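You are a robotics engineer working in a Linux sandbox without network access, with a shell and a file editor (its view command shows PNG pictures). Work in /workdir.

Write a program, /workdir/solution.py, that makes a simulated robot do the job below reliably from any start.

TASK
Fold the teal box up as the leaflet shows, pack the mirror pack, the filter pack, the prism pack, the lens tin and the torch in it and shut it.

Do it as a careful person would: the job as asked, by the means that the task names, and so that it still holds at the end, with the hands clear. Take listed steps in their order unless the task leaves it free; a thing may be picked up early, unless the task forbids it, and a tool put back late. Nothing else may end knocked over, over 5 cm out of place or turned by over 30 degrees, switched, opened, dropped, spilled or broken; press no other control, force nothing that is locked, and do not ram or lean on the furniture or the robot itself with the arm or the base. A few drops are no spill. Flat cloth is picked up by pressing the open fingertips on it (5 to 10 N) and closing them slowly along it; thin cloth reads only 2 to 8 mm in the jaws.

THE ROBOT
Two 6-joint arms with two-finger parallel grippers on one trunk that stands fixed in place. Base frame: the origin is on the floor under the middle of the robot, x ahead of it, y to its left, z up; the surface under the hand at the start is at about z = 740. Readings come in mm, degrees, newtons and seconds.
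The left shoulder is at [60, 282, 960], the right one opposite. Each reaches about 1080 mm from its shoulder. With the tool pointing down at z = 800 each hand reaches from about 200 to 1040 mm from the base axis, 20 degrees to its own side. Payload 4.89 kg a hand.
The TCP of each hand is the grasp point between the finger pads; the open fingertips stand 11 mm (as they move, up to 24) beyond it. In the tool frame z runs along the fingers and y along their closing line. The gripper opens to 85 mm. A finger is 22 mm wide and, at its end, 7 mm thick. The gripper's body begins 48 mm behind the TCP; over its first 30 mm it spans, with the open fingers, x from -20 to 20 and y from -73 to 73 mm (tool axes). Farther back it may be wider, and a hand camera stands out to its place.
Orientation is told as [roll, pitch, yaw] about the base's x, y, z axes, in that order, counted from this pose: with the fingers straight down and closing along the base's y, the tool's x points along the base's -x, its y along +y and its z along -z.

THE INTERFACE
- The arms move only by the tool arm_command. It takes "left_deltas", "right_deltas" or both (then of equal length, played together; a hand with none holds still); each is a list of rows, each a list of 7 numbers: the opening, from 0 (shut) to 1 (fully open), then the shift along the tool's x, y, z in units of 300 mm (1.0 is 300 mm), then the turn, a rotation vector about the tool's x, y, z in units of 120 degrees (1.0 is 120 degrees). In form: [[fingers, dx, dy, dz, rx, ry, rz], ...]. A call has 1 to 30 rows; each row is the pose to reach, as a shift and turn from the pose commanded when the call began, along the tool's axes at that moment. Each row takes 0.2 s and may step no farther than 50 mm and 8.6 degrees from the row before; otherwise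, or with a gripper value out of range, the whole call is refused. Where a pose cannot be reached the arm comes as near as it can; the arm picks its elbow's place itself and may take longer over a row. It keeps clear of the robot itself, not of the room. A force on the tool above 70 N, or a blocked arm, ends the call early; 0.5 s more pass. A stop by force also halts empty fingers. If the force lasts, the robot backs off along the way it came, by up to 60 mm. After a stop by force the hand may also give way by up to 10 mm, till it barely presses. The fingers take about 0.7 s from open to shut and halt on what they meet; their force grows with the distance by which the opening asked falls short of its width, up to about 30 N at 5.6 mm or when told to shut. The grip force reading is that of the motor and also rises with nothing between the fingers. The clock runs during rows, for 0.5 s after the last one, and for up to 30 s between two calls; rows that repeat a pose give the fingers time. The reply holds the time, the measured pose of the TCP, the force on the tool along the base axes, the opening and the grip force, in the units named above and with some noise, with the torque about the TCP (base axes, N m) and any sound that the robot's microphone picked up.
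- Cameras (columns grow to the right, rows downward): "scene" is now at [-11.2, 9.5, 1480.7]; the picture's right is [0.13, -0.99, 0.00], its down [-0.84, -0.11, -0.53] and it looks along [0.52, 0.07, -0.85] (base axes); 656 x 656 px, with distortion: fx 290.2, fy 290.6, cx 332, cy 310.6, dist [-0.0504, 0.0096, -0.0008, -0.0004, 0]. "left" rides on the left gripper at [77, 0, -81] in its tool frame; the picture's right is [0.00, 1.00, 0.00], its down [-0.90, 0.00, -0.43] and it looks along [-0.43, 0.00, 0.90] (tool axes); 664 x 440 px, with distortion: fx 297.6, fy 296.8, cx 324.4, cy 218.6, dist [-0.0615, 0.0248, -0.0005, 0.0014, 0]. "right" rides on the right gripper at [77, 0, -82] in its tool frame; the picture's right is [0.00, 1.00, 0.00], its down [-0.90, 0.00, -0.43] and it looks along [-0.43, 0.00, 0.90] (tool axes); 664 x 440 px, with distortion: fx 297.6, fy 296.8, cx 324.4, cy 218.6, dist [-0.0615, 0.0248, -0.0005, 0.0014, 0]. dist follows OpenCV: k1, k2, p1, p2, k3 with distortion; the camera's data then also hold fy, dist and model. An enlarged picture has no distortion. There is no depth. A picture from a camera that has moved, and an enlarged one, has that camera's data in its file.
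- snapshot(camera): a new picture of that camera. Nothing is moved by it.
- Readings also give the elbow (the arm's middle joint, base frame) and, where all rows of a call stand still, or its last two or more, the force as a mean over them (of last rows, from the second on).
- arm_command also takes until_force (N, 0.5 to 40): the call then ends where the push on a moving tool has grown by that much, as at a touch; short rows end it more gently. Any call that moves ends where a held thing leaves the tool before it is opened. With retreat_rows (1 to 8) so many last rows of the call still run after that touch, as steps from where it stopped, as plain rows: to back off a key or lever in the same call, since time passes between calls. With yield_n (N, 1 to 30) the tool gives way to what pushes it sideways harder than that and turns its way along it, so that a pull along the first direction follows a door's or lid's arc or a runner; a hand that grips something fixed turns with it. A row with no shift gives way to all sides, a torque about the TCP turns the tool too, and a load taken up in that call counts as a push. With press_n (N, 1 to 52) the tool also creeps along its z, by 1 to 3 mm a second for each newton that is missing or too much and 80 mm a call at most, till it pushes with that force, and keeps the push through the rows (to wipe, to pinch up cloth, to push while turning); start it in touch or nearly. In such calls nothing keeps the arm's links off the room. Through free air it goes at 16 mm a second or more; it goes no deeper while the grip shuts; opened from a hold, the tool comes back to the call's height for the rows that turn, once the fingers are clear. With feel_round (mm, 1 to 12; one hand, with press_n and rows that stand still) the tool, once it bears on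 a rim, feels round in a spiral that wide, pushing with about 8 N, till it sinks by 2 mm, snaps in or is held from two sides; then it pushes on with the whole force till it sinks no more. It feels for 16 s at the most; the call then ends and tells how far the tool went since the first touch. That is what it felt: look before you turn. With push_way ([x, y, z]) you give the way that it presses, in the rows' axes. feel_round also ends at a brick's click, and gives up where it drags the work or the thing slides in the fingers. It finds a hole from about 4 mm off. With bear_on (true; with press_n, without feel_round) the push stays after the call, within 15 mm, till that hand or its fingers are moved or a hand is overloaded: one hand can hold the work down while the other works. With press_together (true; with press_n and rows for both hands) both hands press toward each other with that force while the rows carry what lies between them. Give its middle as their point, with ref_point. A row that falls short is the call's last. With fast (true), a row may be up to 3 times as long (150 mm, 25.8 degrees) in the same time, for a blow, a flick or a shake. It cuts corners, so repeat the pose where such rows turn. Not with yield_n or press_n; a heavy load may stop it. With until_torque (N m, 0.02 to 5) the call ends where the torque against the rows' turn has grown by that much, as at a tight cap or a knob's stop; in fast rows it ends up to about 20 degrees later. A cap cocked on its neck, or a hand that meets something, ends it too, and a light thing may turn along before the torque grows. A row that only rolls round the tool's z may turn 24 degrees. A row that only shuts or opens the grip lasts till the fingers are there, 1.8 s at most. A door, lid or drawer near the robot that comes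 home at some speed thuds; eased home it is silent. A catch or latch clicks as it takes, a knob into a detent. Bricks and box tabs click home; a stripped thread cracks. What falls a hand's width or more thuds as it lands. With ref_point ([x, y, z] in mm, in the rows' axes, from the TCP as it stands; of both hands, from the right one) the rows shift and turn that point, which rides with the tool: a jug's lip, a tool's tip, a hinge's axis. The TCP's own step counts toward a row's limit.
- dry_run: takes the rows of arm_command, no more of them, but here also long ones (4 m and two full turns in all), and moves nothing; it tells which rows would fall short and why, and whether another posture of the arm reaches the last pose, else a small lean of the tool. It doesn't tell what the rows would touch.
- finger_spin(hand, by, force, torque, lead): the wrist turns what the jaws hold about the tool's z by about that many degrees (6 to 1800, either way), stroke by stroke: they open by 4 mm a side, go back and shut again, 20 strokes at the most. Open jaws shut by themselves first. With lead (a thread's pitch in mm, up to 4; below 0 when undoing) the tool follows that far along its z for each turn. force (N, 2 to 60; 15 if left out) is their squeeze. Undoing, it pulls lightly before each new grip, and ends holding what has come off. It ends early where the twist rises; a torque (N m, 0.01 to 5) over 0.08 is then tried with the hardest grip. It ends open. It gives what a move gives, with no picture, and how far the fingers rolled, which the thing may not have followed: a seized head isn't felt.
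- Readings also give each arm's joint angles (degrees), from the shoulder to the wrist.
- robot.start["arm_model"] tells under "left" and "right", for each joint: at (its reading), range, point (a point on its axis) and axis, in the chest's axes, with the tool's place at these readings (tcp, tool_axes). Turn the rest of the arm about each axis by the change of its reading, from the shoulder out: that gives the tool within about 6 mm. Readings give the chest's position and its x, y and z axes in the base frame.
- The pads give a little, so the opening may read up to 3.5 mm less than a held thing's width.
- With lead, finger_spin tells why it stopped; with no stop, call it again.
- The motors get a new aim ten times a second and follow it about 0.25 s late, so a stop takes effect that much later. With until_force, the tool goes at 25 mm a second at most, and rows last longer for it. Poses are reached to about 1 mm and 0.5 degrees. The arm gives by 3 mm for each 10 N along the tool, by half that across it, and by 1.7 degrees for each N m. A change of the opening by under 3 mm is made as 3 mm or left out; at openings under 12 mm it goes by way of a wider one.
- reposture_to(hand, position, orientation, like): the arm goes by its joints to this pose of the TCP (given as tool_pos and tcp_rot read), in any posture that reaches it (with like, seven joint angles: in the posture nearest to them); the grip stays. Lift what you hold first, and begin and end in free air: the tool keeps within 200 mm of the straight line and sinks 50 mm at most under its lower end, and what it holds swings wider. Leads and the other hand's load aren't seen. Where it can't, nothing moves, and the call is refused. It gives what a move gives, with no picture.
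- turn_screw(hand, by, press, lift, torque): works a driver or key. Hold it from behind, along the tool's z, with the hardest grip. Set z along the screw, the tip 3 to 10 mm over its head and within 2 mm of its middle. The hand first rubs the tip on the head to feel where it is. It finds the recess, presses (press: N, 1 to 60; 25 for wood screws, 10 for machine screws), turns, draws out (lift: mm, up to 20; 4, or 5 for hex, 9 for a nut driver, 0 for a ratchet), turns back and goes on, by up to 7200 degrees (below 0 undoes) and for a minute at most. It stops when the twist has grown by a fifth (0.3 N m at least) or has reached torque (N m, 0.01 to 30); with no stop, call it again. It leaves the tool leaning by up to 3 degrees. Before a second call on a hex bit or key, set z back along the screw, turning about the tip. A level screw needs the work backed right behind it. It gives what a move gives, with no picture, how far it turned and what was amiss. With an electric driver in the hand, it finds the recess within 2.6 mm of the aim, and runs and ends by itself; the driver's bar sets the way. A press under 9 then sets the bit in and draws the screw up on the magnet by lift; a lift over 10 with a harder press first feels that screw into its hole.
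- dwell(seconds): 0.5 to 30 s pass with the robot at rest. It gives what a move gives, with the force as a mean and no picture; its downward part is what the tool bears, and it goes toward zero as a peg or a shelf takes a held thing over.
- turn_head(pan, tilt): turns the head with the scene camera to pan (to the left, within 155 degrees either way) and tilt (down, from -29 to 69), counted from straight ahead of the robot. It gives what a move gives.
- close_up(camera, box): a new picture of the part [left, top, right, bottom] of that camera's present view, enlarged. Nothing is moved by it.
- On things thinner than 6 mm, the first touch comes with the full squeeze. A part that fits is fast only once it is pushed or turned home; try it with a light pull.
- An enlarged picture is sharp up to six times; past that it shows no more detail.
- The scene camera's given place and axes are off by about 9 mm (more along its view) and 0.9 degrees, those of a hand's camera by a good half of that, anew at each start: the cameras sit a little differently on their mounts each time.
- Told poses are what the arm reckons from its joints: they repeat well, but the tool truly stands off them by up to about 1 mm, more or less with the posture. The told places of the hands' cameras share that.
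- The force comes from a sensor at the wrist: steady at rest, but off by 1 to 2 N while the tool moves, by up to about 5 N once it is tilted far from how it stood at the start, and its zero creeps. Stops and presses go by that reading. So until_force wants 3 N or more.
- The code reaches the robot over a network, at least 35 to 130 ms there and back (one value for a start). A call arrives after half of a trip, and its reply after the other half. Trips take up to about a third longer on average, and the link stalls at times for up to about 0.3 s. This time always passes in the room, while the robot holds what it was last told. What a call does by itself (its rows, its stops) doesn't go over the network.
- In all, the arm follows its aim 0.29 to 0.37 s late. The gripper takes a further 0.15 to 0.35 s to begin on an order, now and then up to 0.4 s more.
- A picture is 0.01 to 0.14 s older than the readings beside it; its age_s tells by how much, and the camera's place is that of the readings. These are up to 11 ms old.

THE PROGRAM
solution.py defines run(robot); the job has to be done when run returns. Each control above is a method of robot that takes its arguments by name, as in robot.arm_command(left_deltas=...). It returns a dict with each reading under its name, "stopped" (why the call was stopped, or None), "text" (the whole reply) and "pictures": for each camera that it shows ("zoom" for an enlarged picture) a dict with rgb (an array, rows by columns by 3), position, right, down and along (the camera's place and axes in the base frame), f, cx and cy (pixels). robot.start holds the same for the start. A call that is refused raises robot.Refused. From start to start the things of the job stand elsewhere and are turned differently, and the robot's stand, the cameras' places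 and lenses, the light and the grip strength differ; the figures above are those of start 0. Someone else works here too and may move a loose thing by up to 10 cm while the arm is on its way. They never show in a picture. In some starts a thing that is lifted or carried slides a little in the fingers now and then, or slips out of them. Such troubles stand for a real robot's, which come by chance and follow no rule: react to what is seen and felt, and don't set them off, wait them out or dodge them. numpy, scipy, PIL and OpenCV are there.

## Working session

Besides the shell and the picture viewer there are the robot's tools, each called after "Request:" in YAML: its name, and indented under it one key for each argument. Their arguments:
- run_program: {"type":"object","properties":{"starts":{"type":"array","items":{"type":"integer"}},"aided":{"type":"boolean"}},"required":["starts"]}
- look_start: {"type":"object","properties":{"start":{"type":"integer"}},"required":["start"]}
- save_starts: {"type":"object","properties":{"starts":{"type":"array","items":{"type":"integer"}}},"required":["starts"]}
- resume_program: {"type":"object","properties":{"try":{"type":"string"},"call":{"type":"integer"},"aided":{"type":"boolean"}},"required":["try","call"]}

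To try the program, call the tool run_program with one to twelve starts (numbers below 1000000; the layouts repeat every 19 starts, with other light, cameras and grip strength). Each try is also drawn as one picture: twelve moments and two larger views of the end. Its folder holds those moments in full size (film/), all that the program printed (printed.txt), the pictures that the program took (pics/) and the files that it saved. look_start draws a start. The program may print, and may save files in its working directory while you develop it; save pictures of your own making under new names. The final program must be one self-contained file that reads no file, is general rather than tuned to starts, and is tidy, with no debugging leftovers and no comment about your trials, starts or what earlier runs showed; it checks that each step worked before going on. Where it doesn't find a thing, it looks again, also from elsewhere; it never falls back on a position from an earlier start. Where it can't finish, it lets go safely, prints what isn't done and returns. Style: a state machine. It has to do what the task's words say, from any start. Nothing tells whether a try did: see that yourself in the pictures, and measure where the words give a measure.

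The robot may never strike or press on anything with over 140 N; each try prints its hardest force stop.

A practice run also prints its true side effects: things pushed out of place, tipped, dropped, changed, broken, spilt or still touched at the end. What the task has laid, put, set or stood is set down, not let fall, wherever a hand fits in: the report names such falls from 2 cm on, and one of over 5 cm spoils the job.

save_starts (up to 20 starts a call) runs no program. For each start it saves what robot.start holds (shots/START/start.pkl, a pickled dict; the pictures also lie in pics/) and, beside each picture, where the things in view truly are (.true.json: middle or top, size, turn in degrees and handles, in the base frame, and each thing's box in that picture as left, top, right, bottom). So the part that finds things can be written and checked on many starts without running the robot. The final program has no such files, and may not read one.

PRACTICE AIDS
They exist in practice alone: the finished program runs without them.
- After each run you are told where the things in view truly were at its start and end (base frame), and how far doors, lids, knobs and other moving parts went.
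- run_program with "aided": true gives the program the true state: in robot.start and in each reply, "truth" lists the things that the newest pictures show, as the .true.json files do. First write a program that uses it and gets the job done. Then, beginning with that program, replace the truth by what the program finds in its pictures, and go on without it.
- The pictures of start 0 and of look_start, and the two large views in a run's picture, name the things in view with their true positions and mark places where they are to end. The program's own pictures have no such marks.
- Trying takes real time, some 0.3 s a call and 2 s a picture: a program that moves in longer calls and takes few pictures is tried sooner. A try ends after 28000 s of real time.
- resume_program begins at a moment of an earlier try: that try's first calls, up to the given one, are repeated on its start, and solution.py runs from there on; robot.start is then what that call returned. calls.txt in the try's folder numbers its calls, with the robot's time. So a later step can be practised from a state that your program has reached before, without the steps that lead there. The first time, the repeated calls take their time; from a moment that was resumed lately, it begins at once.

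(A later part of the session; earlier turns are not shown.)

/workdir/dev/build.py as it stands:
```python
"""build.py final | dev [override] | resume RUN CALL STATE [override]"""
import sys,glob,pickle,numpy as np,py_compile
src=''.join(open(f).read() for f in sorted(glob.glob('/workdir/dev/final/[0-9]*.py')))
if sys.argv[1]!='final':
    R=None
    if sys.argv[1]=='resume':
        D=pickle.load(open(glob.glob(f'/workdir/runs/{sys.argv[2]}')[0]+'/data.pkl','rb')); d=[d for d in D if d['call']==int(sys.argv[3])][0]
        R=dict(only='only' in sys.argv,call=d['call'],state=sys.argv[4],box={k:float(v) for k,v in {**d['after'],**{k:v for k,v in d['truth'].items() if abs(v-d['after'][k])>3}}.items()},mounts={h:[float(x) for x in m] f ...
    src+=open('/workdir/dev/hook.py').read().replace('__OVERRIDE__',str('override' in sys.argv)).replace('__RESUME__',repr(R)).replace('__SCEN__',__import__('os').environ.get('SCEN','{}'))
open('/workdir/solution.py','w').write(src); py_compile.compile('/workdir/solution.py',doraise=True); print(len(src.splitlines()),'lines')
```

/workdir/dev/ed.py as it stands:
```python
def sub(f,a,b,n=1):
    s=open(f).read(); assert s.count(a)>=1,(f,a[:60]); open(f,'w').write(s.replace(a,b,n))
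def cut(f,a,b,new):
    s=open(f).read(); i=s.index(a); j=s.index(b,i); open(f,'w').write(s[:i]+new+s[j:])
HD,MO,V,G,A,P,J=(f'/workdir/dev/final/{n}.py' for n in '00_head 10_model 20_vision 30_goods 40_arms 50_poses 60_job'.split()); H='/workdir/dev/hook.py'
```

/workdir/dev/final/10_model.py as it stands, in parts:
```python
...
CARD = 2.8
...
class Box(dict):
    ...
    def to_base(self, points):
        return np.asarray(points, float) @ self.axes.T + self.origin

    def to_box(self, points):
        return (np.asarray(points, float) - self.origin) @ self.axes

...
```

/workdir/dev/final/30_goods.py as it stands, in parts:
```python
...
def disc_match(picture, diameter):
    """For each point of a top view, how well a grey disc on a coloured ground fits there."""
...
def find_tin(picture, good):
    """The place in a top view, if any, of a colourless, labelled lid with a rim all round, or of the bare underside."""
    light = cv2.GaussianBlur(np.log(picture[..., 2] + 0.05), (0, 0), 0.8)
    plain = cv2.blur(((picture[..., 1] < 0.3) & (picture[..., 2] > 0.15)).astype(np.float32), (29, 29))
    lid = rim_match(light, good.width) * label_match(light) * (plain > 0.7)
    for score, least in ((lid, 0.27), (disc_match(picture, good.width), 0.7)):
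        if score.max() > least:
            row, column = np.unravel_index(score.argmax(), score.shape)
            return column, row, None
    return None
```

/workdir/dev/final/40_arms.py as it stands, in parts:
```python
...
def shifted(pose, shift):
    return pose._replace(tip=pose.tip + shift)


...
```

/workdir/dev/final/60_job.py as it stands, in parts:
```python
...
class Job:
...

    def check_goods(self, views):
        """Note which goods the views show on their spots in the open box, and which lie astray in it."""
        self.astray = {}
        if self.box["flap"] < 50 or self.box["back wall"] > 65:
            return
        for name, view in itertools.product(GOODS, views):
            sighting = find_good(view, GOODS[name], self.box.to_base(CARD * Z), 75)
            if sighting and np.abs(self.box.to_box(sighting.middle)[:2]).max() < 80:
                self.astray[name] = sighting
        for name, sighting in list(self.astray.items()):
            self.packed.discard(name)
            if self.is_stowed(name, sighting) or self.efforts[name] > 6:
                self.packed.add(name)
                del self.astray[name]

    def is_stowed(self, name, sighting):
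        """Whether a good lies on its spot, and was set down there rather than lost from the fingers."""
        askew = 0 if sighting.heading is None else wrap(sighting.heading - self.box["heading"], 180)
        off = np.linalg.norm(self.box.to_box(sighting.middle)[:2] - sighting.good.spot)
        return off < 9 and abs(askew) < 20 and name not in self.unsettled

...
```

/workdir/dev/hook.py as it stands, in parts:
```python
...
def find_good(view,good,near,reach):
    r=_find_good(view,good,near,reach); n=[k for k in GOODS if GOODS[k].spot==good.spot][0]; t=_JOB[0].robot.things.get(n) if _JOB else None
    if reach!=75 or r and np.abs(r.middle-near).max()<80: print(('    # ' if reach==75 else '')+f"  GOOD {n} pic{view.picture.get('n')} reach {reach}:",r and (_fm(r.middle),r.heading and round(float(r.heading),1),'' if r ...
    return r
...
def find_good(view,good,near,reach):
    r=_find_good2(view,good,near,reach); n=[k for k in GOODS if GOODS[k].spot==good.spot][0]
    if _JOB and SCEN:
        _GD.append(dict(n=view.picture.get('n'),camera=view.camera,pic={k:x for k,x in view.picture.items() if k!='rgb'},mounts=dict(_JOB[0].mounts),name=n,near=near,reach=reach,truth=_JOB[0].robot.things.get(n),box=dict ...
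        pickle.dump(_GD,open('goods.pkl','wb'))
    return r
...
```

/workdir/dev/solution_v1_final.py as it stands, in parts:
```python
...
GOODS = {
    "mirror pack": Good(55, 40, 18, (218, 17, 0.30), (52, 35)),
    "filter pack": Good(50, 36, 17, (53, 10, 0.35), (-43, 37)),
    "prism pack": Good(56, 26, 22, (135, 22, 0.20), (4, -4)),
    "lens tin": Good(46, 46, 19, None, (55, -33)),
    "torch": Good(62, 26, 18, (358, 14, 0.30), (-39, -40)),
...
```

```bash
cd /workdir && sed -n 400,760p dev/final/60_job.py
```

```text
    def lift_lid(self):
        """Bend the lid up off the table, so that its wings can be pinched."""
        self.expected = {"back wall": 0, "lid": 23, "flap": 1}
        self.hold_for_lid(LID_CREASE.pose((LID_CREASE.length - 30, 170)))
        crease, radius = self.pry_up("left", LID_CREASE, self.box["lid"], 7)
        angles = (3, 6, 9, 12, 16, 20, 25, 30, 35, 40, 46, 52, 58, 62)
        self.go("left", *(crease.under(a, radius, 6 + max(0, a - 25) / 2) for a in angles), step=15, rest=1)
        self.arms.wait(SETTING_TIME)
        self.go("left", *(crease.under(angle, crease.length, 22) for angle in (55, 45, 35, 25)),
                crease.pose((crease.length + 12, 75)), crease.pose((crease.length + 12, 150)), step=25)

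    def pinch(self, pose):
        """Close the left hand on a panel of the lid."""
        self.travel("left", backed(pose, 55))
        self.go("left", backed(pose, 35))
        if self.arms.touch("left", self.placed(pose), 6.0):
            raise Trouble("a finger has met the panel's edge")
        if not 1.5 < self.arms.grip("left", 0.0) < 6:
            raise Trouble("the panel is not in the fingers")

    def unpinch(self):
        self.arms.grip("left", 30.0)
        self.arms.move({"left": [backed(self.arms.pose["left"], 75)]})

    def raise_back_wall(self):
        """Swing the back wall upright by the lid's left wing."""
        wall, lid = self.box["back wall"], self.box["lid"]
        self.expected = {"back wall": 41, "lid": lid + 3, "left wing": 14}
        self.hold_under_lid()
        self.pinch(wing_pinch("left", wall, lid, 15, 44.0, 45))
        self.go("left", *(wing_pinch("left", angle, lid, 15, 0.0, 45) for angle in np.linspace(wall, 90, 14)), rest=1)
        self.arms.wait(SETTING_TIME)
        self.go("left", *(wing_pinch("left", angle, lid + 4, 15, 0.0, 45) for angle in range(80, 39, -10)))
        self.unpinch()

    def flat_wings(self):
        return [side for side in HANDS if self.box[f"{side} wing"] < 58]

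    def fold_wing(self):
        side = self.flat_wings()[0]
        wall, lid, start = self.box["back wall"], self.box["lid"], self.box[f"{side} wing"]
        slant = 45 if side == "left" else 50
        self.expected = {"back wall": wall, "lid": lid, f"{side} wing": 70}
        self.hold_under_lid()
        self.pinch(wing_pinch(side, wall, lid, start, 50.0, slant))
        self.go("left", *(wing_pinch(side, wall, lid, a, 0.0, slant) for a in np.linspace(start, 128, 9)), rest=1)
        self.arms.wait(3)
        self.go("left", *(wing_pinch(side, wall, lid, a, 0.0, slant) for a in (110, 90, 70)))
        self.unpinch()

    def fold_flap(self):
        """Roll the flap inward; the lid is let down meanwhile, to keep the wrist in its range, and is kept taut."""
        wall, lid, start = self.box["back wall"], self.box["lid"], self.box["flap"]
        self.expected = {"back wall": 34, "lid": 24, "flap": 73}

        def rolled(angle, lowered):
            pose = flap_pinch(wall + (25 - wall) * lowered, lid + (12.5 - lid) * lowered, angle, 0.0)
            return shifted(pose, lowered * vec(1.4, 0, 1))

        self.hold_under_lid()
        self.pinch(flap_pinch(wall, lid, start, 50.0))
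        self.go("left", *(rolled(start + (125 - start) * part, part) for part in np.linspace(0, 1, 8)), rest=1)
        self.arms.wait(SETTING_TIME)
        self.go("left", rolled(110, 0.88), rolled(90, 0.7), rolled(74, 0.3))
        self.unpinch()

    # ------------------------------------------------------------------------ packing

    def unpacked(self):
        return [name for name in GOODS if name not in self.packed]

    def search_good(self, name):
        """Look for a good from one lookout after another; a sighting that proved wrong shifts their order."""
        for x, y in np.roll(LOOKOUTS, -self.wrong_sightings[name], 0):
            view = self.view_from("right", vec(x, y, TABLE + 280), 0)
            sighting = find_good(view, GOODS[name], vec(x + 20, y, TRAY), 280)
            if sighting:
                return sighting._replace(middle=resting_point(view, sighting))
        raise Trouble(f"the {name} is not in sight")

    def look_closely(self, name, near, hover):
        """Find a good under a hovering pose; where glare hides it, look from beside that pose and come back."""
        for shift in ((0, 0, 0), (0, 70, 30), (0, -70, 30), (-60, 0, 30)):
            self.arms.travel("right", shifted(hover, shift), hover.tip[2] + shift[2])
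            sighting = find_good(self.view("right"), GOODS[name], near, 25)
            if sighting:
                if any(shift):
                    self.arms.travel("right", hover, hover.tip[2])
                return sighting
        self.wrong_sightings[name] += 1
        raise Trouble(f"the {name} is not where it was")

    def grasp(self, sighting, by_its_ends):
        good = sighting.good
        heading = self.box["heading"] if sighting.heading is None else sighting.heading
        span = good.length if by_its_ends else good.width
        axes = upright(10 + wrap(heading + 90 * by_its_ends - 10, 180))
        return fingers_at(sighting.middle + (good.height - 12) * Z, axes, span)._replace(opening=span + 16)

    def room(self, grasp):
        """How far the open fingers, which widen upward, stay clear of the box's walls."""
        corners = np.array([(x * HALF_FINGER, y * (grasp.opening / 2 + 14), 0) for x in (-1, 0, 1) for y in (-1, 0, 1)])
        beyond = np.abs(self.box.to_box(grasp.tip + corners @ grasp.axes.T)[:, :2]).max(1) - HALF_WIDTH
        return (beyond * np.sign(beyond[4])).min() - CARD / 2

    def needs_ends(self, name, sighting):
        """Whether to take a good by its ends: where a wall is in the way of its sides, or they were just missed."""
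        sides, ends = (self.room(self.grasp(sighting, by_its_ends)) for by_its_ends in (False, True))
        return ends > sides if min(sides, ends) < 0 else self.misses[name] % 2 == 1

    def take(self, name, sighting):
        """Pick a good up after a last look from right over it; returns how it lay and if it is held by its ends."""
        for _ in range(4):
            aimed, by_its_ends = sighting, self.needs_ends(name, sighting)
            grasp = self.grasp(aimed, by_its_ends)
            sighting = self.look_closely(name, aimed.middle, shifted(grasp, 55 * Z))
            turned = 0 if aimed.heading is None else wrap(sighting.heading - aimed.heading, 180)
            if np.linalg.norm(sighting.middle - aimed.middle) < 2.5 and abs(turned) < 3 and sighting.good == aimed.good:
                break
        grasp = shifted(grasp, sighting.middle - aimed.middle)
        if self.room(grasp) < -12:
            raise Trouble(f"the walls leave no room to take the {name}")
        self.misses[name] += 1
        self.arms.touch("right", grasp)
        if self.arms.pose["right"].tip[2] > grasp.tip[2] + 4:
            raise Trouble(f"the fingers don't get round the {name}")
        if self.arms.grip("right", 0.0) < LEAST_WIDTH:
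            raise Trouble(f"the {name} is not in the fingers")
        self.misses[name] = 0
        self.unsettled.add(name)
        return sighting, by_its_ends

    def check_hold(self):
        if self.arms.opening("right") < LEAST_WIDTH:
            raise Trouble("a good has slipped out of the fingers")

    def carry(self, *poses):
        self.arms.move({"right": list(poses)}, step=25, swing=6, rest=1)
        self.check_hold()

    def set_down(self, name, pose):
        """Lower a good till it stands, and open the fingers."""
        self.arms.touch("right", shifted(pose, -7 * Z))
        self.check_hold()
        self.arms.grip("right", self.arms.opening("right") + 7)
        self.unsettled.discard(name)

    def pack_good(self):
        """Carry the next good low over the table, lift it over the middle of the wall and set it down on its spot.

        One that has to be taken by its ends is first laid on the free table.
        """
        name = self.unpacked()[0]
        self.park("left")
        sighting = self.astray.get(name) or self.search_good(name)
        if self.is_stowed(name, sighting):
            self.packed.add(name)
            return
        self.efforts[name] += 1
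        (foot, _, good), by_its_ends = self.take(name, sighting)
        grasp = self.arms.pose["right"]
        hold = grasp.tip[2] - foot[2]
        low, high = hold + 35, hold + 60
        from_outside = self.box.to_box(foot)[1] < -HALF_WIDTH

        def over(v, height):
            return self.placed(Pose(vec(CROSSING, v, height), upright(90 * by_its_ends), 0.0))

        self.carry(at_height(grasp, TABLE + (low if from_outside else high)))
        if by_its_ends:
            self.carry(over(BESIDE_BOX, low if from_outside else high))
            self.set_down(name, over(BESIDE_BOX, hold))
            return
        if from_outside:
            self.carry(over(BESIDE_BOX, low))
        spot = self.aim_at_spot(good, hold)
        self.carry(*([over(BESIDE_BOX, high), over(-45, high)] if from_outside else []), at_height(spot, TABLE + high))
        self.set_down(name, spot)

    def aim_at_spot(self, good, hold):
        """The pose that puts a good on its spot, by how the box stands and how the good sits in the fingers."""
        self.confirm("right")
        pose = self.arms.pose["right"]
        foot = pose.tip - hold * Z
        held = find_good(self.view("right"), good, foot, 15) or Sighting(foot, None, good)
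        askew = 0 if held.heading is None else np.clip(wrap(held.heading - wrist_yaw("right", pose), 180), -12, 12)
        slid = np.clip((held.middle - foot) @ pose.axes[:, 0], -12, 12)
        spot = self.placed(Pose(vec(*good.spot, CARD + hold), upright(-askew), 0.0))
        return shifted(spot, -slid * spot.axes[:, 0])

    # ------------------------------------------------------------------------ shutting

    def lid_angle(self):
        return self.box["back wall"] + self.box["lid"]

    def flap_is_in(self):
        return self.lid_angle() > (165 if self.flap_went_down else 169)

    def is_shut(self):
        return self.lid_angle() > 175 and self.box["flap"] > 45

    def guide_wings_in(self):
        """Bring the lid over with a hand on each corner, pressing the wings in so that they enter the box."""
        def corner(side, wall, lid, wing):
            slant = np.interp(wall + lid, (48, 66, 86, 104, 118, 128, 136), (68, 60, 45, 30, 15, 5, 0))
            return wing_corner(side, wall, lid, wing, slant, np.interp(wall + lid, (48, 104), (100, 120)))

        wall, lid = min(self.box["back wall"] - 2, 60), min(self.box["lid"] - 8, 44)
        self.expected = {"back wall": 89, "lid": 70, "left wing": 88, "right wing": 88}
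        beside = shifted(corner("left", wall, lid, 40), 65 * Y)
        self.travel("left", shifted(beside, vec(-25, 10, 40)))
        self.go("left", beside, corner("left", wall, lid, 58), step=20)
        stages = [stage for stage in ((40, 26), (50, 36), (60, 44)) if sum(stage) >= wall + lid]
        self.go("left", *(corner("left", *stage, 58) for stage in stages), step=15, rest=1)
        self.travel("right", shifted(corner("right", 58, 42, 40), -45 * Y), 200)
        self.go("right", corner("right", 60, 44, 58), step=20, rest=1)
        try:
            for stage in ((62, 45), (70, 48), (76, 52), (80, 56), (83, 60), (85, 65), (86, 70)):
                self.go_both([corner(side, *stage, 94) for side in HANDS], step=7, rest=1)
                if max(np.linalg.norm(self.arms.force(hand)) for hand in HANDS) > 20:
                    raise Trouble("a wing has caught on a side")
            for stage in ((86, 73, 70), (86, 78, 60)):
                self.go_both([corner(side, *stage) for side in HANDS], step=6, rest=1)
        finally:
            self.arms.move({hand: [backed(self.arms.pose[hand], 50)] for hand in HANDS}, step=20)

    def tuck_flap(self):
        """Hold the lid down, set the left hand behind the box, bend the flap in and lower it behind the front wall."""
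        lid = self.lid_angle() - 90
        level = np.clip(lid - 3, 68, 75)
        self.expected = {"back wall": 89, "lid": 81, "flap": 94}
        self.flap_went_down = False
        self.travel("left", back_stop_pose(120, 110))
        self.go("left", back_stop_pose(115, 36))
        way = [flap_corner(89, lid - 4, 55), flap_corner(90, level, 60)]
        self.travel("right", backed(way[0], 45), 180)
        self.go("right", *way, step=10, rest=1)
        self.go("left", back_stop_pose(HALF_LENGTH + 0.4, 36), step=5, rest=1)
        unloaded = self.arms.force("right")
        for stage in ((level, 80), (level, 95), (level, 108), (level / 2 + 39, 106), (78, 106), (80.5, 106)):
            way.append(flap_corner(90, *stage))
            self.go("right", way[-1], step=6, rest=1)
            if np.linalg.norm(self.arms.force("right") - unloaded) > 11:
                self.go("right", *reversed(way), step=6)
                raise Trouble("the flap has caught on the front wall")
        self.flap_went_down = True
        self.go("right", flap_corner(90, 80.5, 88), step=6, rest=1)
        self.arms.move({"right": [backed(self.arms.pose["right"], 45)]}, step=20)
        self.go("left", back_stop_pose(112, 40), step=5)

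    def press_lid(self):
        self.expected = {"back wall": 88, "lid": 92, "flap": 88}
        press = Pose(vec(-65, 0, 54), upright(90, 20, -100), 0.0)
        self.park("left")
        self.travel("right", shifted(press, 45 * Z), 110)
        self.arms.touch("right", self.placed(press), 14.0)
        self.arms.wait(2)
        self.arms.rise("right", TABLE + 110)


# ---------------------------------------------------------------------------- the state machine

class State(Enum):
    FIND_BLANK = "finding the blank"
    FIRST_SIDE = "raising the first side"
    SECOND_SIDE = "raising the second side"
    EARS = "folding the ears in"
    FRONT_WALL = "raising the front wall"
    ROLL = "rolling the front wall in and locking its tabs"
    LID = "lifting the lid"
    BACK_WALL = "raising the back wall"
    WINGS = "folding the wings"
    FLAP = "folding the flap"
    PACK = "packing the goods"
    WINGS_IN = "guiding the wings into the box"
    FLAP_IN = "tucking the flap in"
    SHUT = "pressing the lid shut"


ORDER = list(State)


def folding_place(job):
    return FOLDING_PLACE


def packing_place(job):
    return PACKING_PLACE


# What a state does, how often it may do so, where the box has to stand for it and how to tell that it is done.
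Rule = namedtuple("Rule", "action attempts place is_done")
RULES = {
    State.FIND_BLANK: Rule(Job.find_blank, 4, None, lambda job: bool(job.table_views)),
    State.FIRST_SIDE: Rule(Job.raise_first_side, 6, None, lambda job: len(job.flat_sides()) < 2),
    State.SECOND_SIDE: Rule(Job.raise_second_side, 8, Job.second_side_place, lambda job: not job.flat_sides()),
    State.EARS: Rule(Job.fold_ears, 8, folding_place, lambda job: not job.open_ears()),
    State.FRONT_WALL: Rule(Job.raise_front_wall, 6, folding_place, lambda job: job.box["front wall"] > 30),
    State.ROLL: Rule(Job.roll_front_wall, 5, folding_place, Job.front_is_locked),
    State.LID: Rule(Job.lift_lid, 8, packing_place, lambda job: job.lid_angle() > 14),
    State.BACK_WALL: Rule(Job.raise_back_wall, 5, packing_place, lambda job: job.box["back wall"] > 26),
    State.WINGS: Rule(Job.fold_wing, 7, packing_place, lambda job: not job.flat_wings()),
    State.FLAP: Rule(Job.fold_flap, 5, packing_place, lambda job: job.box["flap"] > 58),
    State.PACK: Rule(Job.pack_good, 30, packing_place, lambda job: not job.unpacked()),
    State.WINGS_IN: Rule(Job.guide_wings_in, 4, packing_place, lambda job: job.lid_angle() > 138),
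    State.FLAP_IN: Rule(Job.tuck_flap, 5, None, Job.flap_is_in),
    State.SHUT: Rule(Job.press_lid, 3, None, Job.is_shut),
}


def attempt(job, action, *arguments):
    """Run an action; where it goes wrong, say why and free the hands."""
    try:
        action(job, *arguments)
        return True
    except (Trouble, job.robot.Refused) as trouble:
        print(f"{action.__name__}: {trouble}")
    try:
        job.let_go()
    except (Trouble, job.robot.Refused) as trouble:
        print(f"let_go: {trouble}")
    return False


def step(job, state):
    """Do a state's action once, or first bring the box to its place; then look at what came of it."""
    rule = RULES[state]
    if rule.place and not job.is_at(rule.place(job)):
        attempt(job, Job.slide_box, rule.place(job))
    else:
        attempt(job, rule.action)
    return state is State.FIND_BLANK or any(attempt(job, Job.inspect) for _ in range(2))


def next_state(job, state):
    """The first state from this one on that is not done; a lid that has come open again leads back."""
    first = min(ORDER.index(state), ORDER.index(State.WINGS_IN))
    return next((state for state in ORDER[first:] if not RULES[state].is_done(job)), None)


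def run(robot):
    job, attempts = Job(robot), Counter()
    state = next_state(job, ORDER[0])
    while state and attempts[state] < RULES[state].attempts and step(job, state):
        attempts[state] += 1
        state = next_state(job, state)
    for hand in HANDS if job.box else ():
        attempt(job, Job.park, hand)
    if state:
        print("Not done: " + "; ".join(left.value for left in ORDER[ORDER.index(state):]) + ".")
    else:
        print("The box is packed and shut.")
```

```bash
cd /workdir && cat dev/final/40_arms.py && cat dev/hook.py
```

```text
# ---------------------------------------------------------------------------- moving the hands

TIP = 24.0
OPEN = 85.0
HALF_FINGER = 11.0
FINGER_SPAN = 92.0
GIVE = 0.4
DOWN = np.diag([-1.0, 1.0, -1.0])

Pose = namedtuple("Pose", "tip axes opening")


class Trouble(Exception):
    """A step did not go as it should."""


def setback(opening):
    """How far the fingertips draw back from their shut place as they open."""
    return 57 * (0.995 - np.sqrt(1 - (opening / 114 - 0.101) ** 2))


def fingers_at(point, axes, opening):
    """The pose whose opened fingertips lie to both sides of a point."""
    return Pose(point + axes[:, 2] * setback(opening), axes, opening)


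def upright(yaw, lean=0.0, toward=0.0):
    """Tool axes with the fingers down and the hand leaning toward a heading."""
    return turn(turn(Z, toward) @ Y, lean) @ turn(Z, yaw) @ DOWN


def shifted(pose, shift):
    return pose._replace(tip=pose.tip + shift)


def backed(pose, distance):
    return shifted(pose, -distance * pose.axes[:, 2])


def at_height(pose, z):
    return pose._replace(tip=vec(pose.tip[0], pose.tip[1], z))


def between(a, b, part):
    return Pose(a.tip + part * (b.tip - a.tip), a.axes @ rotation(part * rotation_vector(a.axes.T @ b.axes)), b.opening)


def from_shoulder(hand, point):
    return point[:2] - (60.0, 420.0 * SIGN[hand])


def bearing(hand, point):
    """The tool's yaw over a point when the wrist is in the middle of its range."""
    x, y = from_shoulder(hand, point)
    return np.degrees(np.arctan2(y, x) + SIGN[hand] * np.arcsin(min(1, 133 / np.hypot(x, y))))


def wrist_yaw(hand, pose):
    """The tool's yaw, counted on from the middle of the wrist's range."""
    q = pose.axes @ DOWN
    middle = bearing(hand, pose.tip)
    return middle + wrap(np.degrees(np.arctan2(q[1, 0] - q[0, 1], q[0, 0] + q[1, 1])) - middle)


def route(hand, start, goal, height):
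    """The way to a pose at a height, with the wrist turning inside its range."""
    ends = [at_height(pose, max(height, pose.tip[2])) for pose in (start, goal)]
    yaws = [wrist_yaw(hand, pose) for pose in ends]
    middle = between(*(pose._replace(axes=turn(Z, -yaw) @ pose.axes) for pose, yaw in zip(ends, yaws)), 0.5)
    return [ends[0], middle._replace(axes=turn(Z, np.mean(yaws)) @ middle.axes), ends[1], goal]


class Arms:
    """Moves the hands through poses of the base frame and keeps what is commanded and what was read."""

    def __init__(self, robot):
        self.robot, self.reading = robot, robot.start
        self.pose = {hand: self.measured(hand) for hand in HANDS}
        self.clicks = 0

    def measured(self, hand):
        axes = Rotation.from_euler("xyz", self.reading[f"{hand}_tcp_rot"], degrees=True).as_matrix() @ DOWN
        return Pose(self.reading[f"{hand}_tool_pos"] + TIP * axes[:, 2], axes, min(OPEN, self.opening(hand)))

    def opening(self, hand):
        return self.reading[f"{hand}_opening"]

    def force(self, hand):
        return vec(*self.reading[f"{hand}_wrist_force"])

    def note(self, reply):
        self.reading = reply
        self.clicks += sum(line.count("click") for line in reply["text"].splitlines() if "heard" in line)
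        return reply

    def resync(self, hand):
        self.pose[hand] = self.measured(hand)._replace(opening=self.pose[hand].opening)

    def deltas(self, rows):
        def row(start, pose):
            shift = start.axes.T @ (backed(pose, TIP).tip - backed(start, TIP).tip) / 300
            return [float(n) for n in (pose.opening / OPEN, *shift, *rotation_vector(start.axes.T @ pose.axes) / 120)]

        return {f"{hand}_deltas": [row(self.pose[hand], pose) for pose in poses] for hand, poses in rows.items()}

    def rows(self, ways, step, swing):
        """The ways, cut into rows of at most a step and a swing, the hands in time with each other."""
        rows = {hand: [self.pose[hand]] for hand in ways}
        for goals in zip(*ways.values()):
            legs = [(poses[-1], goal) for poses, goal in zip(rows.values(), goals)]
            size = max(max(np.linalg.norm(b.tip - a.tip) / step,
                           np.linalg.norm(rotation_vector(a.axes.T @ b.axes)) / swing) for a, b in legs)
            count = max(1, int(np.ceil(size - 0.01)))
            for poses, (a, b) in zip(rows.values(), legs):
                poses += [between(a, b, (k + 1) / count) for k in range(count)]
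        return {hand: poses[1:] for hand, poses in rows.items()}

    def move(self, ways, step=40.0, swing=8.0, rest=0):
        """Take each hand along its way; a stop because the fingers lost touch with something is passed over."""
        rows = self.rows({hand: way + way[-1:] * rest for hand, way in ways.items()}, step, swing)
        stops = 0
        while any(rows.values()):
            part = {hand: poses[:20] for hand, poses in rows.items()}
            reply = self.note(self.robot.arm_command(**self.deltas(part)))
            stop = reply["stopped"]
            if not stop and "out of reach" not in reply["text"]:
                self.pose.update({hand: poses[-1] for hand, poses in part.items()})
                rows = {hand: poses[20:] for hand, poses in rows.items()}
                continue
            for hand in HANDS if stop else ways:
                self.resync(hand)
            stops += 1
            if "left the tool" not in (stop or "") or stops > 5:
                raise Trouble(stop or "a pose is out of reach")
            done = int(re.search(r"row (\d+)|$", stop).group(1) or 0)
            rows = self.rows({hand: poses[done:] or poses[-1:] for hand, poses in rows.items()}, step, swing)

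    def touch(self, hand, goal, force=3.0):
        """Go straight toward a pose till something is felt; tells whether it was."""
        start = self.pose[hand]
        rows = self.rows({hand: [goal]}, max(4.0, np.linalg.norm(goal.tip - start.tip) / 29), 8.0)
        stop = self.note(self.robot.arm_command(**self.deltas(rows), until_force=force))["stopped"]
        way = goal.tip - start.tip
        self.pose[hand] = between(start, goal, (self.measured(hand).tip - start.tip) @ way / (way @ way) if stop else 1)
        if stop and "as was asked" not in stop:
            self.resync(hand)
            raise Trouble(stop)
        return bool(stop)

    def bear_down(self, hand, force):
        """Press straight down with a force, and keep pressing till the hand is moved."""
        down = [float(n) for n in -self.pose[hand].axes[2]]
        rows = self.deltas({hand: [self.pose[hand]] * 3})
        self.note(self.robot.arm_command(**rows, press_n=force, bear_on=True, push_way=down))

    def grip(self, hand, opening):
        self.move({hand: [self.pose[hand]._replace(opening=opening)]}, rest=1)
        return self.opening(hand)

    def rise(self, hand, height):
        """Lift a hand straight up out of touch, and take up its pose afresh if it has strayed from the commanded."""
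        if self.pose[hand].tip[2] < height - 1:
            clear = at_height(self.pose[hand], min(height, self.pose[hand].tip[2] + 25))
            self.move({hand: [between(self.pose[hand], clear, 0.5), clear, at_height(clear, height)]}, rest=1)
        if np.linalg.norm(self.measured(hand).tip - self.pose[hand].tip) > 2.5:
            self.resync(hand)

    def travel(self, hand, goal, height):
        self.rise(hand, height)
        self.move({hand: route(hand, self.pose[hand], goal, height)[1:]}, step=45, rest=1)

    def can_reach(self, ways):
        return "short" not in self.robot.dry_run(**self.deltas(ways))["text"]

    def wait(self, seconds):
        self.note(self.robot.dwell(seconds=seconds))



# ================= DEV HOOK (not part of the final program) =================
import builtins, pickle, time, traceback
_LOG=open('log.txt','w')
def print(*a): _LOG.write(' '.join(str(x) for x in a)+'\n'); _LOG.flush()
OVERRIDE=__OVERRIDE__; VERBOSE=True; RESUME=__RESUME__
_KEYS=('t:','left_','right_','chest','head pan','left joints allow','right joints allow')
_REN={'left lid wing':'left wing','right lid wing':'right wing','lid flap':'flap'}
_AB=lambda n:''.join(w[0] for w in n.split()) if ' ' in n else n
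_fm=lambda v:','.join(f'{x:.1f}' for x in v)
class _Spy:
    def __init__(s,r): s._r=r; s.start=r.start; s.Refused=r.Refused; s.n=RESUME['call'] if RESUME else 0; s.T={}; s.things={}; s.job=None; s.t=0; s.take(r.start)
    def take(s,r):
        s.t=r.get('t',s.t); s.fresh={}
        for t in r.get('truth') or []:
            n=t['name']; s.things[n]=t
            if n=='teal box': s.T.update(x=t['centre'][0],y=t['centre'][1],heading=wrap(t['yaw']+90))
            elif 'now' in t: k=_REN.get(n[9:],n[9:]); s.T[k]=s.fresh[k]=t['now']
    def __getattr__(s,name):
        def call(**kw):
            r=getattr(s._r,name)(**kw); s.n+=1; s.take(r)
            for p in r.get('pictures',{}).values(): p['n']=s.n
            x=' / '.join(l for l in r['text'].split('\n') if l.strip() and not l.startswith(_KEYS))
            if name in('arm_command','dwell') and s.job and s.job.box:
                b=s.job.box; o=f'    #{s.n} {s.t:.0f}s'
                for h in HANDS:
                    F=vec(*r[h+'_wrist_force'])
                    if h+'_deltas' in kw or np.linalg.norm(F)>3:
                        R=Rotation.from_euler('xyz',r[h+'_tcp_rot'],degrees=True).as_matrix()@DOWN
                        o+=f" {h[0].upper() if h+'_deltas' in kw else h[0]} {_fm(b.to_box(r[h+'_tool_pos']+TIP*R[:,2]))} F {_fm(F@b.axes)} g{r[h+'_opening']:.0f}/{r[h+'_finger_force']:.0f} |"
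                o+=' '+' '.join(f'{_AB(k)}={s.fresh[k]:.0f}' for k in s.job.expected if k in s.fresh)
                o+=f" @{s.T.get('x',0):.0f},{s.T.get('y',0):.0f}"
                print(o+(' !! '+x[:130] if x else ''))
            elif name=='dry_run': print(f'    #{s.n} dry_run',x[:300])
            return r
        return call
_DATA=[]
def _pack(views): return [(v.camera,{k:x for k,x in v.picture.items() if k!='rgb'}) for v in views]
def _truth(job): return Box({**job.box,**job.robot.T})
def _diff(job,keys):
    T=job.robot.T
    return ' '.join(f"{_AB(k)}={job.box[k]:.1f}"+(f"({job.box[k]-T[k]:+.1f})" if k in T else '') for k in keys)
_seen=[]
_view=Job.view
def view(job,camera):
    v=_view(job,camera); _seen.append(v); return v
Job.view=view
def _record(job,kind,before,expected):
    _DATA.append(dict(kind=kind,before=dict(before or {}),expected=expected,after=dict(job.box or {}),truth=dict(job.robot.T),things=dict(job.robot.things),views=_pack(_seen),mounts=dict(job.mounts),call=job.robot.n,
        packed=set(job.packed),poses={h:tuple(p) for h,p in job.arms.pose.items()}))
    pickle.dump(_DATA,open('data.pkl','wb'))
def _wrap(name):
    f=getattr(Job,name)
    def g(job,*a):
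        before,expected=job.box,dict(job.expected); _seen.clear(); t0=time.process_time()
        try: return f(job,*a)
        except Trouble as e:
            if not (OVERRIDE and job.robot.T and name in('inspect','confirm')): raise
            print('  OVERRIDDEN',e); job.box=_truth(job) if name=='inspect' else job.box; job.expected={} if name=='inspect' else job.expected
        finally:
            _record(job,name,before,expected)
            if job.box:
                T=job.robot.T; off=[k for k in job.box if k in T and abs(job.box[k]-T[k])>(2 if k in PLACE else 6 if k in('front wall','wall top','inner wall') or 'ear' in k else 4)]
                keys=PLACE+[k for k in HINGES if k in expected and name=='inspect' or k in off and name=='inspect']
                print(f'  {name.upper()} #{job.robot.n} {job.robot.t:.0f}s cpu{time.process_time()-t0:.1f}',_diff(job,keys),'agree',_fm([100*agreement([v],job.box).mean() for v in _seen if v.camera!='scene']),
                      'OFF '+','.join(map(_AB,off)) if off and name=='inspect' else '',sorted(k[:4] for k in job.packed) if job.packed and name=='inspect' else '',list(job.astray) or '')
                if name=='find_blank': print('  mounts',{h:_fm(m) for h,m in job.mounts.items()})
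                if OVERRIDE and name=='inspect': job.box=job.box.changed({k:T[k] for k in off})
    g.__name__=name; setattr(Job,name,g)
for _n in ('inspect','confirm','find_blank'): _wrap(_n)
RULES[State.FIND_BLANK]=RULES[State.FIND_BLANK]._replace(action=Job.find_blank)
_find_good=find_good; _JOB=[]
def find_good(view,good,near,reach):
    r=_find_good(view,good,near,reach); n=[k for k in GOODS if GOODS[k].spot==good.spot][0]; t=_JOB[0].robot.things.get(n) if _JOB else None
    if reach!=75 or r and np.abs(r.middle-near).max()<80: print(('    # ' if reach==75 else '')+f"  GOOD {n} pic{view.picture.get('n')} reach {reach}:",r and (_fm(r.middle),r.heading and round(float(r.heading),1),'' if r.good==GOODS[n] else 'SIDE'),'truth',t and (t['centre'],t['yaw']))
    return r
_attempt=attempt
def attempt(job,action,*a):
    if action.__name__!='inspect': print(f'== {action.__name__} {a or ""} #{job.robot.n} {job.robot.t:.0f}s')
    return _attempt(job,action,*a)
_init=Job.__init__
def init(job,robot):
    _init(job,robot); robot.job=job; _JOB.append(job)
    if RESUME:
        job.box=Box(RESUME['box']); job.mounts={h:np.array(m) for h,m in RESUME['mounts'].items()}; job.packed=set(RESUME['packed'])
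        job.table_views=[job.view('left')]
        for st in [s for s in State if s.name!=RESUME['state']] if RESUME['only'] else list(State)[:[s.name for s in State].index(RESUME['state'])]: RULES[st]=RULES[st]._replace(is_done=lambda job:True)
Job.__init__=init
_run=run
def run(robot):
    try: _run(_Spy(robot))
    except Exception: print(traceback.format_exc())
    L=open('log.txt').read().splitlines()
    builtins.print(' '.join(l.split()[1] for l in L if l.startswith('== '))[:0],L[-1][:200])

SCEN=__SCEN__
_aim=Job.aim_at_spot
def aim_at_spot(job,good,hold):
    spot=_aim(job,good,hold); n=[k for k in GOODS if GOODS[k].spot==good.spot][0]
    if not SCEN.get(n): return spot
    v,w,*rest=SCEN[n].pop(0); u=rest[1] if len(rest)>1 else CROSSING
    job.carry(at_height(job.arms.pose['right'],TABLE+hold+60))
    p=job.placed(Pose(vec(u,v,hold+60),upright(rest[0] if rest else 0),0.0)); job.carry(p)
    if w<60: job.carry(at_height(p,TABLE+hold+w))
    job.arms.grip('right',job.arms.opening('right')+12); job.arms.rise('right',TABLE+130); job.arms.wait(1); job.view('right')
    t=job.robot.things[n]; print('DROPPED:',n,v,w,'->',_fm(job.box.to_box(t['centre'])),{k:x for k,x in t.items() if k not in('name','centre','box')},'pic',job.robot.n)
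    raise Trouble('released')
Job.aim_at_spot=aim_at_spot
_find_good2=find_good
def find_good(view,good,near,reach):
    r=_find_good2(view,good,near,reach); n=[k for k in GOODS if GOODS[k].spot==good.spot][0]
    if _JOB and SCEN:
        _GD.append(dict(n=view.picture.get('n'),camera=view.camera,pic={k:x for k,x in view.picture.items() if k!='rgb'},mounts=dict(_JOB[0].mounts),name=n,near=near,reach=reach,truth=_JOB[0].robot.things.get(n),box=dict(_JOB[0].box)))
        pickle.dump(_GD,open('goods.pkl','wb'))
    return r
_GD=[]
```

```bash
cd /workdir && cat dev/t_disc.py dev/t_goods.py dev/scen.sh dev/sum.sh; ls runs | tail -30; diff dev/final_v1/60_job.py dev/final/60_job.py | head -10
```

```text
import sys; sys.argv=['x']
exec(open('/workdir/dev/rec.py').read())
import os
res=[]
for d in sorted(glob.glob('/workdir/runs/06[45]_*')):
    fs=sorted(glob.glob(d+'/pics/*_right.png'),key=lambda f:int(os.path.basename(f).split('_')[0]))
    fs=[f for f in fs if int(os.path.basename(f).split('_')[0])>380][:40]
    for f in fs:
        j=json.load(open(f[:-4]+'.json')); p={k:np.array(v) if isinstance(v,list) else v for k,v in j.items()}
        v=View('right',{**p,'rgb':np.array(Image.open(f).convert('RGB'))})
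        reach=280 if v.position[2]>1080 else 60
        near=v.position+v.axes[:,2]*(v.position[2]-763)/-v.axes[2,2]
        steps=np.arange(-reach-46,reach+47.)
        grid=np.stack(np.broadcast_arrays(near[0]+steps,near[1]+steps[:,None],763.),-1)
        pic=cv2.cvtColor(sample(v.rgb,v.project(grid))/255,cv2.COLOR_RGB2HSV)
        s=disc_match(pic,46); r,c=np.unravel_index(s.argmax(),s.shape)
        res.append((s.max(),f[14:],grid[r,c,:2].round(),reach))
res.sort(key=lambda r:-r[0]); print(len(res))
out=[r for r in res if not (r[2][1]>130 and r[2][1]<300 and 470<r[2][0]<520)]
for r in out[:14]: print('%.2f'%r[0],*r[1:])
# replay find_good calls recorded in goods.pkl : t_goods.py RUNGLOB [name]
import sys; A=sys.argv[1:]; sys.argv=['x']
exec(open('/workdir/dev/rec.py').read())
for d in sorted(glob.glob(f'/workdir/runs/{A[0]}')):
    seen=set()
    for r in pickle.load(open(d+'/goods.pkl','rb')):
        if len(A)>1 and A[1] not in r['name'] or not r['truth']: continue
        t=r['truth']; c=np.array(t['centre'],float)
        if np.abs(c[:2]-r['near'][:2]).max()>r['reach']+10 or len(A)>2 and not eval(A[2]): continue
        v=View(r['camera'],{**r['pic'],'rgb':np.array(Image.open(picfile(d,r['n'])).convert('RGB'))},r['mounts'][r['camera']])
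        if not v.shows(v.project(c[None]),20)[0]: continue
        s=find_good(v,GOODS[r['name']],r['near'],r['reach']); x=''
        if 'tin' in r['name']:
            good=GOODS['lens tin']; steps=np.arange(-r['reach']-46,r['reach']+47.); near=r['near']
            grid=np.stack(np.broadcast_arrays(near[0]+steps,near[1]+steps[:,None],near[2]+19),-1)
            x='disc %.2f'%disc_match(cv2.cvtColor(sample(v.rgb,v.project(grid))/255,cv2.COLOR_RGB2HSV),46).max()
        print(d[-12:],r['n'],r['camera'][0],r['name'][:4],r['reach'],'tilt',t.get('tilt'),'at',Box(r['box']).to_box(c).round(),s and ((s.middle-c)[:2].round(1),s.good.height),x)
#!/bin/bash
cd /workdir; f=$(ls -d runs/* | tail -1)/log.txt
grep -E "^[a-zA-Z_]+: |^DROPPED|^== |GOOD.*reach (280|25)|INSPECT|Trace|Error|Not done|packed and" $f | grep -v "^    #" | sed -e 's/cpu[0-9.]* //' -e 's/agree [0-9.,]*//' | cut -c1-${1:-170}
#!/bin/bash
# sum.sh RUNNO : troubles and sequence of each start
for d in /workdir/runs/$1_start*; do echo "--- $(basename $d)"; f=$d/log.txt
grep "^== " $f | awk '{print $2}' | uniq -c | awk '{printf "%s%s ", $2, ($1>1?"x"$1:"")}'; echo
grep -nE "^[a-zA-Z_]+: |OFF|Trace|Error|left the tool|thud|SIDE" $f | grep -vE "OFF (lfe|rfe|lbe|rbe|,)+ " | sed -e 's/cpu[0-9.]* //' | cut -c1-${2:-170} | head -${3:-12}; tail -1 $f | cut -c1-100; done
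063_start148
063_start149
063_start150
063_start151
064_start200
064_start201
064_start202
064_start203
064_start204
064_start205
064_start206
064_start207
064_start208
064_start209
064_start210
064_start211
065_start212
065_start213
065_start214
065_start215
065_start216
065_start217
065_start218
065_start219
065_start220
065_start221
065_start222
065_start223
066_start148
067_start148
9a10
> CROSSING, BESIDE_BOX = -10.0, -150.0
19,20c20,21
<         self.packed, self.astray = set(), {}
<         self.misses, self.wrong_sightings = Counter(), Counter()
---
>         self.packed, self.unsettled, self.astray = set(), set(), {}
>         self.efforts, self.misses, self.wrong_sightings = Counter(), Counter(), Counter()
151c152
<             if self.is_on_spot(sighting) or self.misses[name] > 3:
```

```bash
cd /workdir && cat > /tmp/e.py <<'EOF'
exec(open('/workdir/dev/ed.py').read())
cut(J,'    def check_goods(self, views):','    def is_stowed(', '''    def check_goods(self, views):
        """Note which of the goods handled so far lie on their spots in the open box, and which lie astray in it.

        One that has long resisted being put on its spot is left where it lies in the box.
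        """
        self.astray = {}
        if self.box["flap"] < 50 or self.box["back wall"] > 65:
            return
        for name, efforts in self.efforts.items():
            sightings = filter(None, (find_good(view, GOODS[name], self.box.to_base(CARD * Z), 75) for view in views))
            inside = [sighting for sighting in sightings if np.abs(self.box.to_box(sighting.middle)[:2]).max() < 80]
            agreed = len(inside) > 1 and np.linalg.norm(inside[0].middle - inside[1].middle) < 10
            if any(self.is_stowed(name, sighting) for sighting in inside) or agreed and efforts > 6:
                self.packed.add(name)
            elif agreed:
                self.packed.discard(name)
                self.astray[name] = inside[1]

''')
sub(J,'''        self.efforts[name] += 1
        (foot''','''        (foot''')
sub(J,'''        grasp = shifted(grasp, sighting.middle - aimed.middle)
''','''        grasp = shifted(grasp, sighting.middle - aimed.middle)
        self.efforts[name] += 1
''')
sub(J,'((0, 0, 0), (0, 70, 30), (0, -70, 30), (-60, 0, 30))','((0, 0, 0), (0, -70, 30), (-45, 55, 30), (-70, -10, 30))')
sub(G,'(disc_match(picture, good.width), 0.7)','(disc_match(picture, good.width), 0.85)')
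sub(H,"job.packed=set(RESUME['packed'])","job.packed=set(RESUME['packed']); job.efforts.update(job.packed)")
EOF
python3 /tmp/e.py && python3 dev/build.py final && python3 dev/t_goods.py '06[67]_start148' tin | tail -40; grep -h DROPPED runs/06[67]_start148/log.txt | cut -c1-150; cat dev/rec.py | head -30
```

```text
1551 lines
066_start148 858 r lens 280 tilt 180 at [  53. -163.    9.] (array([-1., -1.]), 19) disc 1.00
066_start148 860 r lens 280 tilt 180 at [  53. -163.    9.] None disc 0.52
066_start148 864 r lens 280 tilt 180 at [  53. -163.    9.] (array([-2.,  1.]), 19) disc 0.98
066_start148 866 r lens 280 tilt 180 at [  53. -163.    9.] (array([-3., -1.]), 19) disc 0.99
066_start148 878 r lens 280 tilt 180 at [  53. -163.    9.] (array([ 0., -3.]), 19) disc 1.00
066_start148 880 r lens 280 tilt 180 at [  53. -163.    9.] (array([ 1., -3.]), 19) disc 0.98
066_start148 882 r lens 280 tilt 180 at [  53. -163.    9.] (array([-1., -1.]), 19) disc 1.00
066_start148 884 r lens 280 tilt 180 at [  53. -163.    9.] None disc 0.55
066_start148 888 r lens 280 tilt 180 at [  53. -163.    9.] (array([-2.,  1.]), 19) disc 0.99
066_start148 890 r lens 280 tilt 180 at [  53. -163.    9.] (array([-2., -1.]), 19) disc 0.99
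066_start148 902 r lens 280 tilt 180 at [  53. -163.    9.] (array([ 0., -3.]), 19) disc 1.00
066_start148 904 r lens 280 tilt 180 at [  53. -163.    9.] (array([ 1., -3.]), 19) disc 0.99
066_start148 906 r lens 280 tilt 180 at [  53. -163.    9.] (array([-1., -1.]), 19) disc 1.00
066_start148 908 r lens 280 tilt 180 at [  53. -163.    9.] None disc 0.53
066_start148 912 r lens 280 tilt 180 at [  53. -163.    9.] (array([-3.,  1.]), 19) disc 0.96
066_start148 914 r lens 280 tilt 180 at [  53. -163.    9.] (array([-2., -1.]), 19) disc 0.99
066_start148 926 r lens 280 tilt 180 at [  53. -163.    9.] (array([ 0., -3.]), 19) disc 0.99
066_start148 928 r lens 280 tilt 180 at [  53. -163.    9.] (array([ 1., -3.]), 19) disc 0.98
066_start148 930 r lens 280 tilt 180 at [  53. -163.    9.] (array([-2., -1.]), 19) disc 0.99
066_start148 932 r lens 280 tilt 180 at [  53. -163.    9.] None disc 0.53
066_start148 936 r lens 280 tilt 180 at [  53. -163.    9.] (array([-2.,  2.]), 19) disc 0.98
066_start148 938 r lens 280 tilt 180 at [  53. -163.    9.] (array([-2., -1.]), 19) disc 0.99
066_start148 950 r lens 280 tilt 180 at [  52. -163.    9.] (array([ 0., -3.]), 19) disc 1.00
066_start148 952 r lens 280 tilt 180 at [  52. -163.    9.] (array([ 1., -3.]), 19) disc 0.99
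066_start148 954 r lens 280 tilt 180 at [  52. -163.    9.] (array([-2., -1.]), 19) disc 1.00
066_start148 956 r lens 280 tilt 180 at [  52. -163.    9.] None disc 0.53
066_start148 960 r lens 280 tilt 180 at [  52. -163.    9.] (array([-2.,  1.]), 19) disc 0.98
066_start148 962 r lens 280 tilt 180 at [  52. -163.    9.] (array([-2., -1.]), 19) disc 0.99
066_start148 974 r lens 280 tilt 180 at [  53. -163.    9.] (array([ 0., -3.]), 19) disc 1.00
066_start148 976 r lens 280 tilt 180 at [  53. -163.    9.] (array([ 1., -3.]), 19) disc 0.99
066_start148 978 r lens 280 tilt 180 at [  53. -163.    9.] (array([-3., -1.]), 19) disc 0.97
066_start148 980 r lens 280 tilt 180 at [  53. -163.    9.] None disc 0.52
066_start148 984 r lens 280 tilt 180 at [  53. -163.    9.] (array([-2.,  2.]), 19) disc 0.96
066_start148 986 r lens 280 tilt 180 at [  53. -163.    9.] (array([-3., -1.]), 19) disc 0.99
066_start148 998 r lens 280 tilt 180 at [  53. -162.    9.] (array([-1., -3.]), 19) disc 1.00
066_start148 1000 r lens 280 tilt 180 at [  53. -162.    9.] (array([ 1., -2.]), 19) disc 0.98
066_start148 1002 r lens 280 tilt 180 at [  53. -162.    9.] (array([-2., -1.]), 19) disc 1.00
066_start148 1004 r lens 280 tilt 180 at [  53. -162.    9.] None disc 0.54
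066_start148 1008 r lens 280 tilt 180 at [  53. -162.    9.] (array([-2.,  1.]), 19) disc 0.99
066_start148 1010 r lens 280 tilt 180 at [  53. -162.    9.] (array([-2., -1.]), 19) disc 0.99
DROPPED: mirror pack -104 60 -> 48.3,-145.3,9.0 {'size': [55.0, 40.0, 18.0], 'yaw': -180.0, 'tilt': 180, 'foot_top_z': [740.0, 758.0]} pic 363
DROPPED: mirror pack -72 60 -> 45.7,-30.2,12.0 {'size': [55.0, 40.0, 18.0], 'yaw': -178.0, 'tilt': 0, 'foot_top_z': [743.0, 761.0]} pic 389
DROPPED: filter pack -94 60 -> -42.2,-125.5,8.0 {'size': [50.0, 36.0, 17.0], 'yaw': -180.0, 'tilt': 180, 'foot_top_z': [740.0, 757.0]} pic 436
DROPPED: filter pack -80 60 -> -46.5,-45.7,11.0 {'size': [50.0, 36.0, 17.0], 'yaw': -179.0, 'tilt': 0, 'foot_top_z': [743.0, 760.0]} pic 483
DROPPED: prism pack -97 60 -> 1.7,-112.9,13.0 {'size': [56.0, 26.0, 22.0], 'yaw': 2.0, 'tilt': 90, 'foot_top_z': [740.0, 766.0]} pic 650
DROPPED: prism pack -82 60 -> 0.3,-65.2,14.0 {'size': [56.0, 26.0, 22.0], 'yaw': -4.0, 'tilt': 0, 'foot_top_z': [743.0, 765.0]} pic 707
DROPPED: lens tin -108 60 -> 52.8,-162.8,9.0 {'size': [46.0, 46.0, 19.0], 'yaw': 93.0, 'tilt': 180, 'foot_top_z': [740.0, 759.0]} pic 770
DROPPED: mirror pack -90 60 -> -9.8,-127.6,9.0 {'size': [55.0, 40.0, 18.0], 'yaw': -180.0, 'tilt': 180, 'foot_top_z': [740.0, 758.0]} pic 363
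DROPPED: mirror pack -84 60 -> -13.4,-45.5,12.0 {'size': [55.0, 40.0, 18.0], 'yaw': -180.0, 'tilt': 0, 'foot_top_z': [743.0, 761.0]} pic 410
DROPPED: filter pack -88 60 -> -10.2,-124.6,8.0 {'size': [50.0, 36.0, 17.0], 'yaw': 180.0, 'tilt': 180, 'foot_top_z': [740.0, 757.0]} pic 480
DROPPED: filter pack -70 60 -> -14.3,-31.6,11.0 {'size': [50.0, 36.0, 17.0], 'yaw': -178.0, 'tilt': 0, 'foot_top_z': [743.0, 760.0]} pic 527
DROPPED: prism pack -99 60 -> -14.0,-103.5,13.0 {'size': [56.0, 26.0, 22.0], 'yaw': 0.0, 'tilt': 90, 'foot_top_z': [740.0, 766.0]} pic 619
DROPPED: prism pack -77 60 -> -15.4,-65.6,14.0 {'size': [56.0, 26.0, 22.0], 'yaw': 0.0, 'tilt': 0, 'foot_top_z': [743.0, 765.0]} pic 679
DROPPED: torch -92 60 -> -9.7,-151.8,13.0 {'size': [62.0, 26.0, 18.0], 'yaw': 180.0, 'tilt': 90, 'foot_top_z': [740.0, 766.0]} pic 853
DROPPED: torch -78 60 -> -14.3,-66.8,12.0 {'size': [62.0, 26.0, 18.0], 'yaw': 177.0, 'tilt': 180, 'foot_top_z': [743.0, 761.0]} pic 881
exec(open('/workdir/dev/vis.py').read())
def records(run):
    d=glob.glob(f'/workdir/runs/{run}')[0]; return d,pickle.load(open(d+'/data.pkl','rb'))
def picfile(d,n):
    calls=[int(l.split()[0]) for l in open(d+'/calls.txt') if 'snapshot' in l]
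    files=sorted((f for f in glob.glob(d+'/pics/*.png') if not f.split('/')[-1].startswith('000')),key=lambda f:int(f.split('/')[-1].split('_')[0]))
    return files[calls.index(n)-len(calls)]
def views_of(d,r):
    out=[]
    for cam,p in r['views']:
        f=picfile(d,p['n'])
        out.append(View(cam,{**p,'rgb':np.array(Image.open(f).convert('RGB'))},r['mounts'].get(cam,np.zeros(6))))
    return out
def tile(ims,cols):
    h=max(i.shape[0] for i in ims); w=max(i.shape[1] for i in ims); rows=-(-len(ims)//cols)
    M=np.zeros((rows*h,cols*w,3),np.uint8)
    for k,i in enumerate(ims): M[k//cols*h:k//cols*h+i.shape[0],k%cols*w:k%cols*w+i.shape[1]]=i
    return M
if __name__=='__main__' and len(sys.argv)>2 and sys.argv[0].endswith('rec.py'):
    d,D=records(sys.argv[1]); ims=[]
    for r in D:
        if str(r['call']) in sys.argv[2:]:
            ims+=[overlay(v,Box(r['after']),k=1.3) for v in views_of(d,r) if v.camera!='scene']
    Image.fromarray(tile(ims,2)).save('/tmp/m.png')
```

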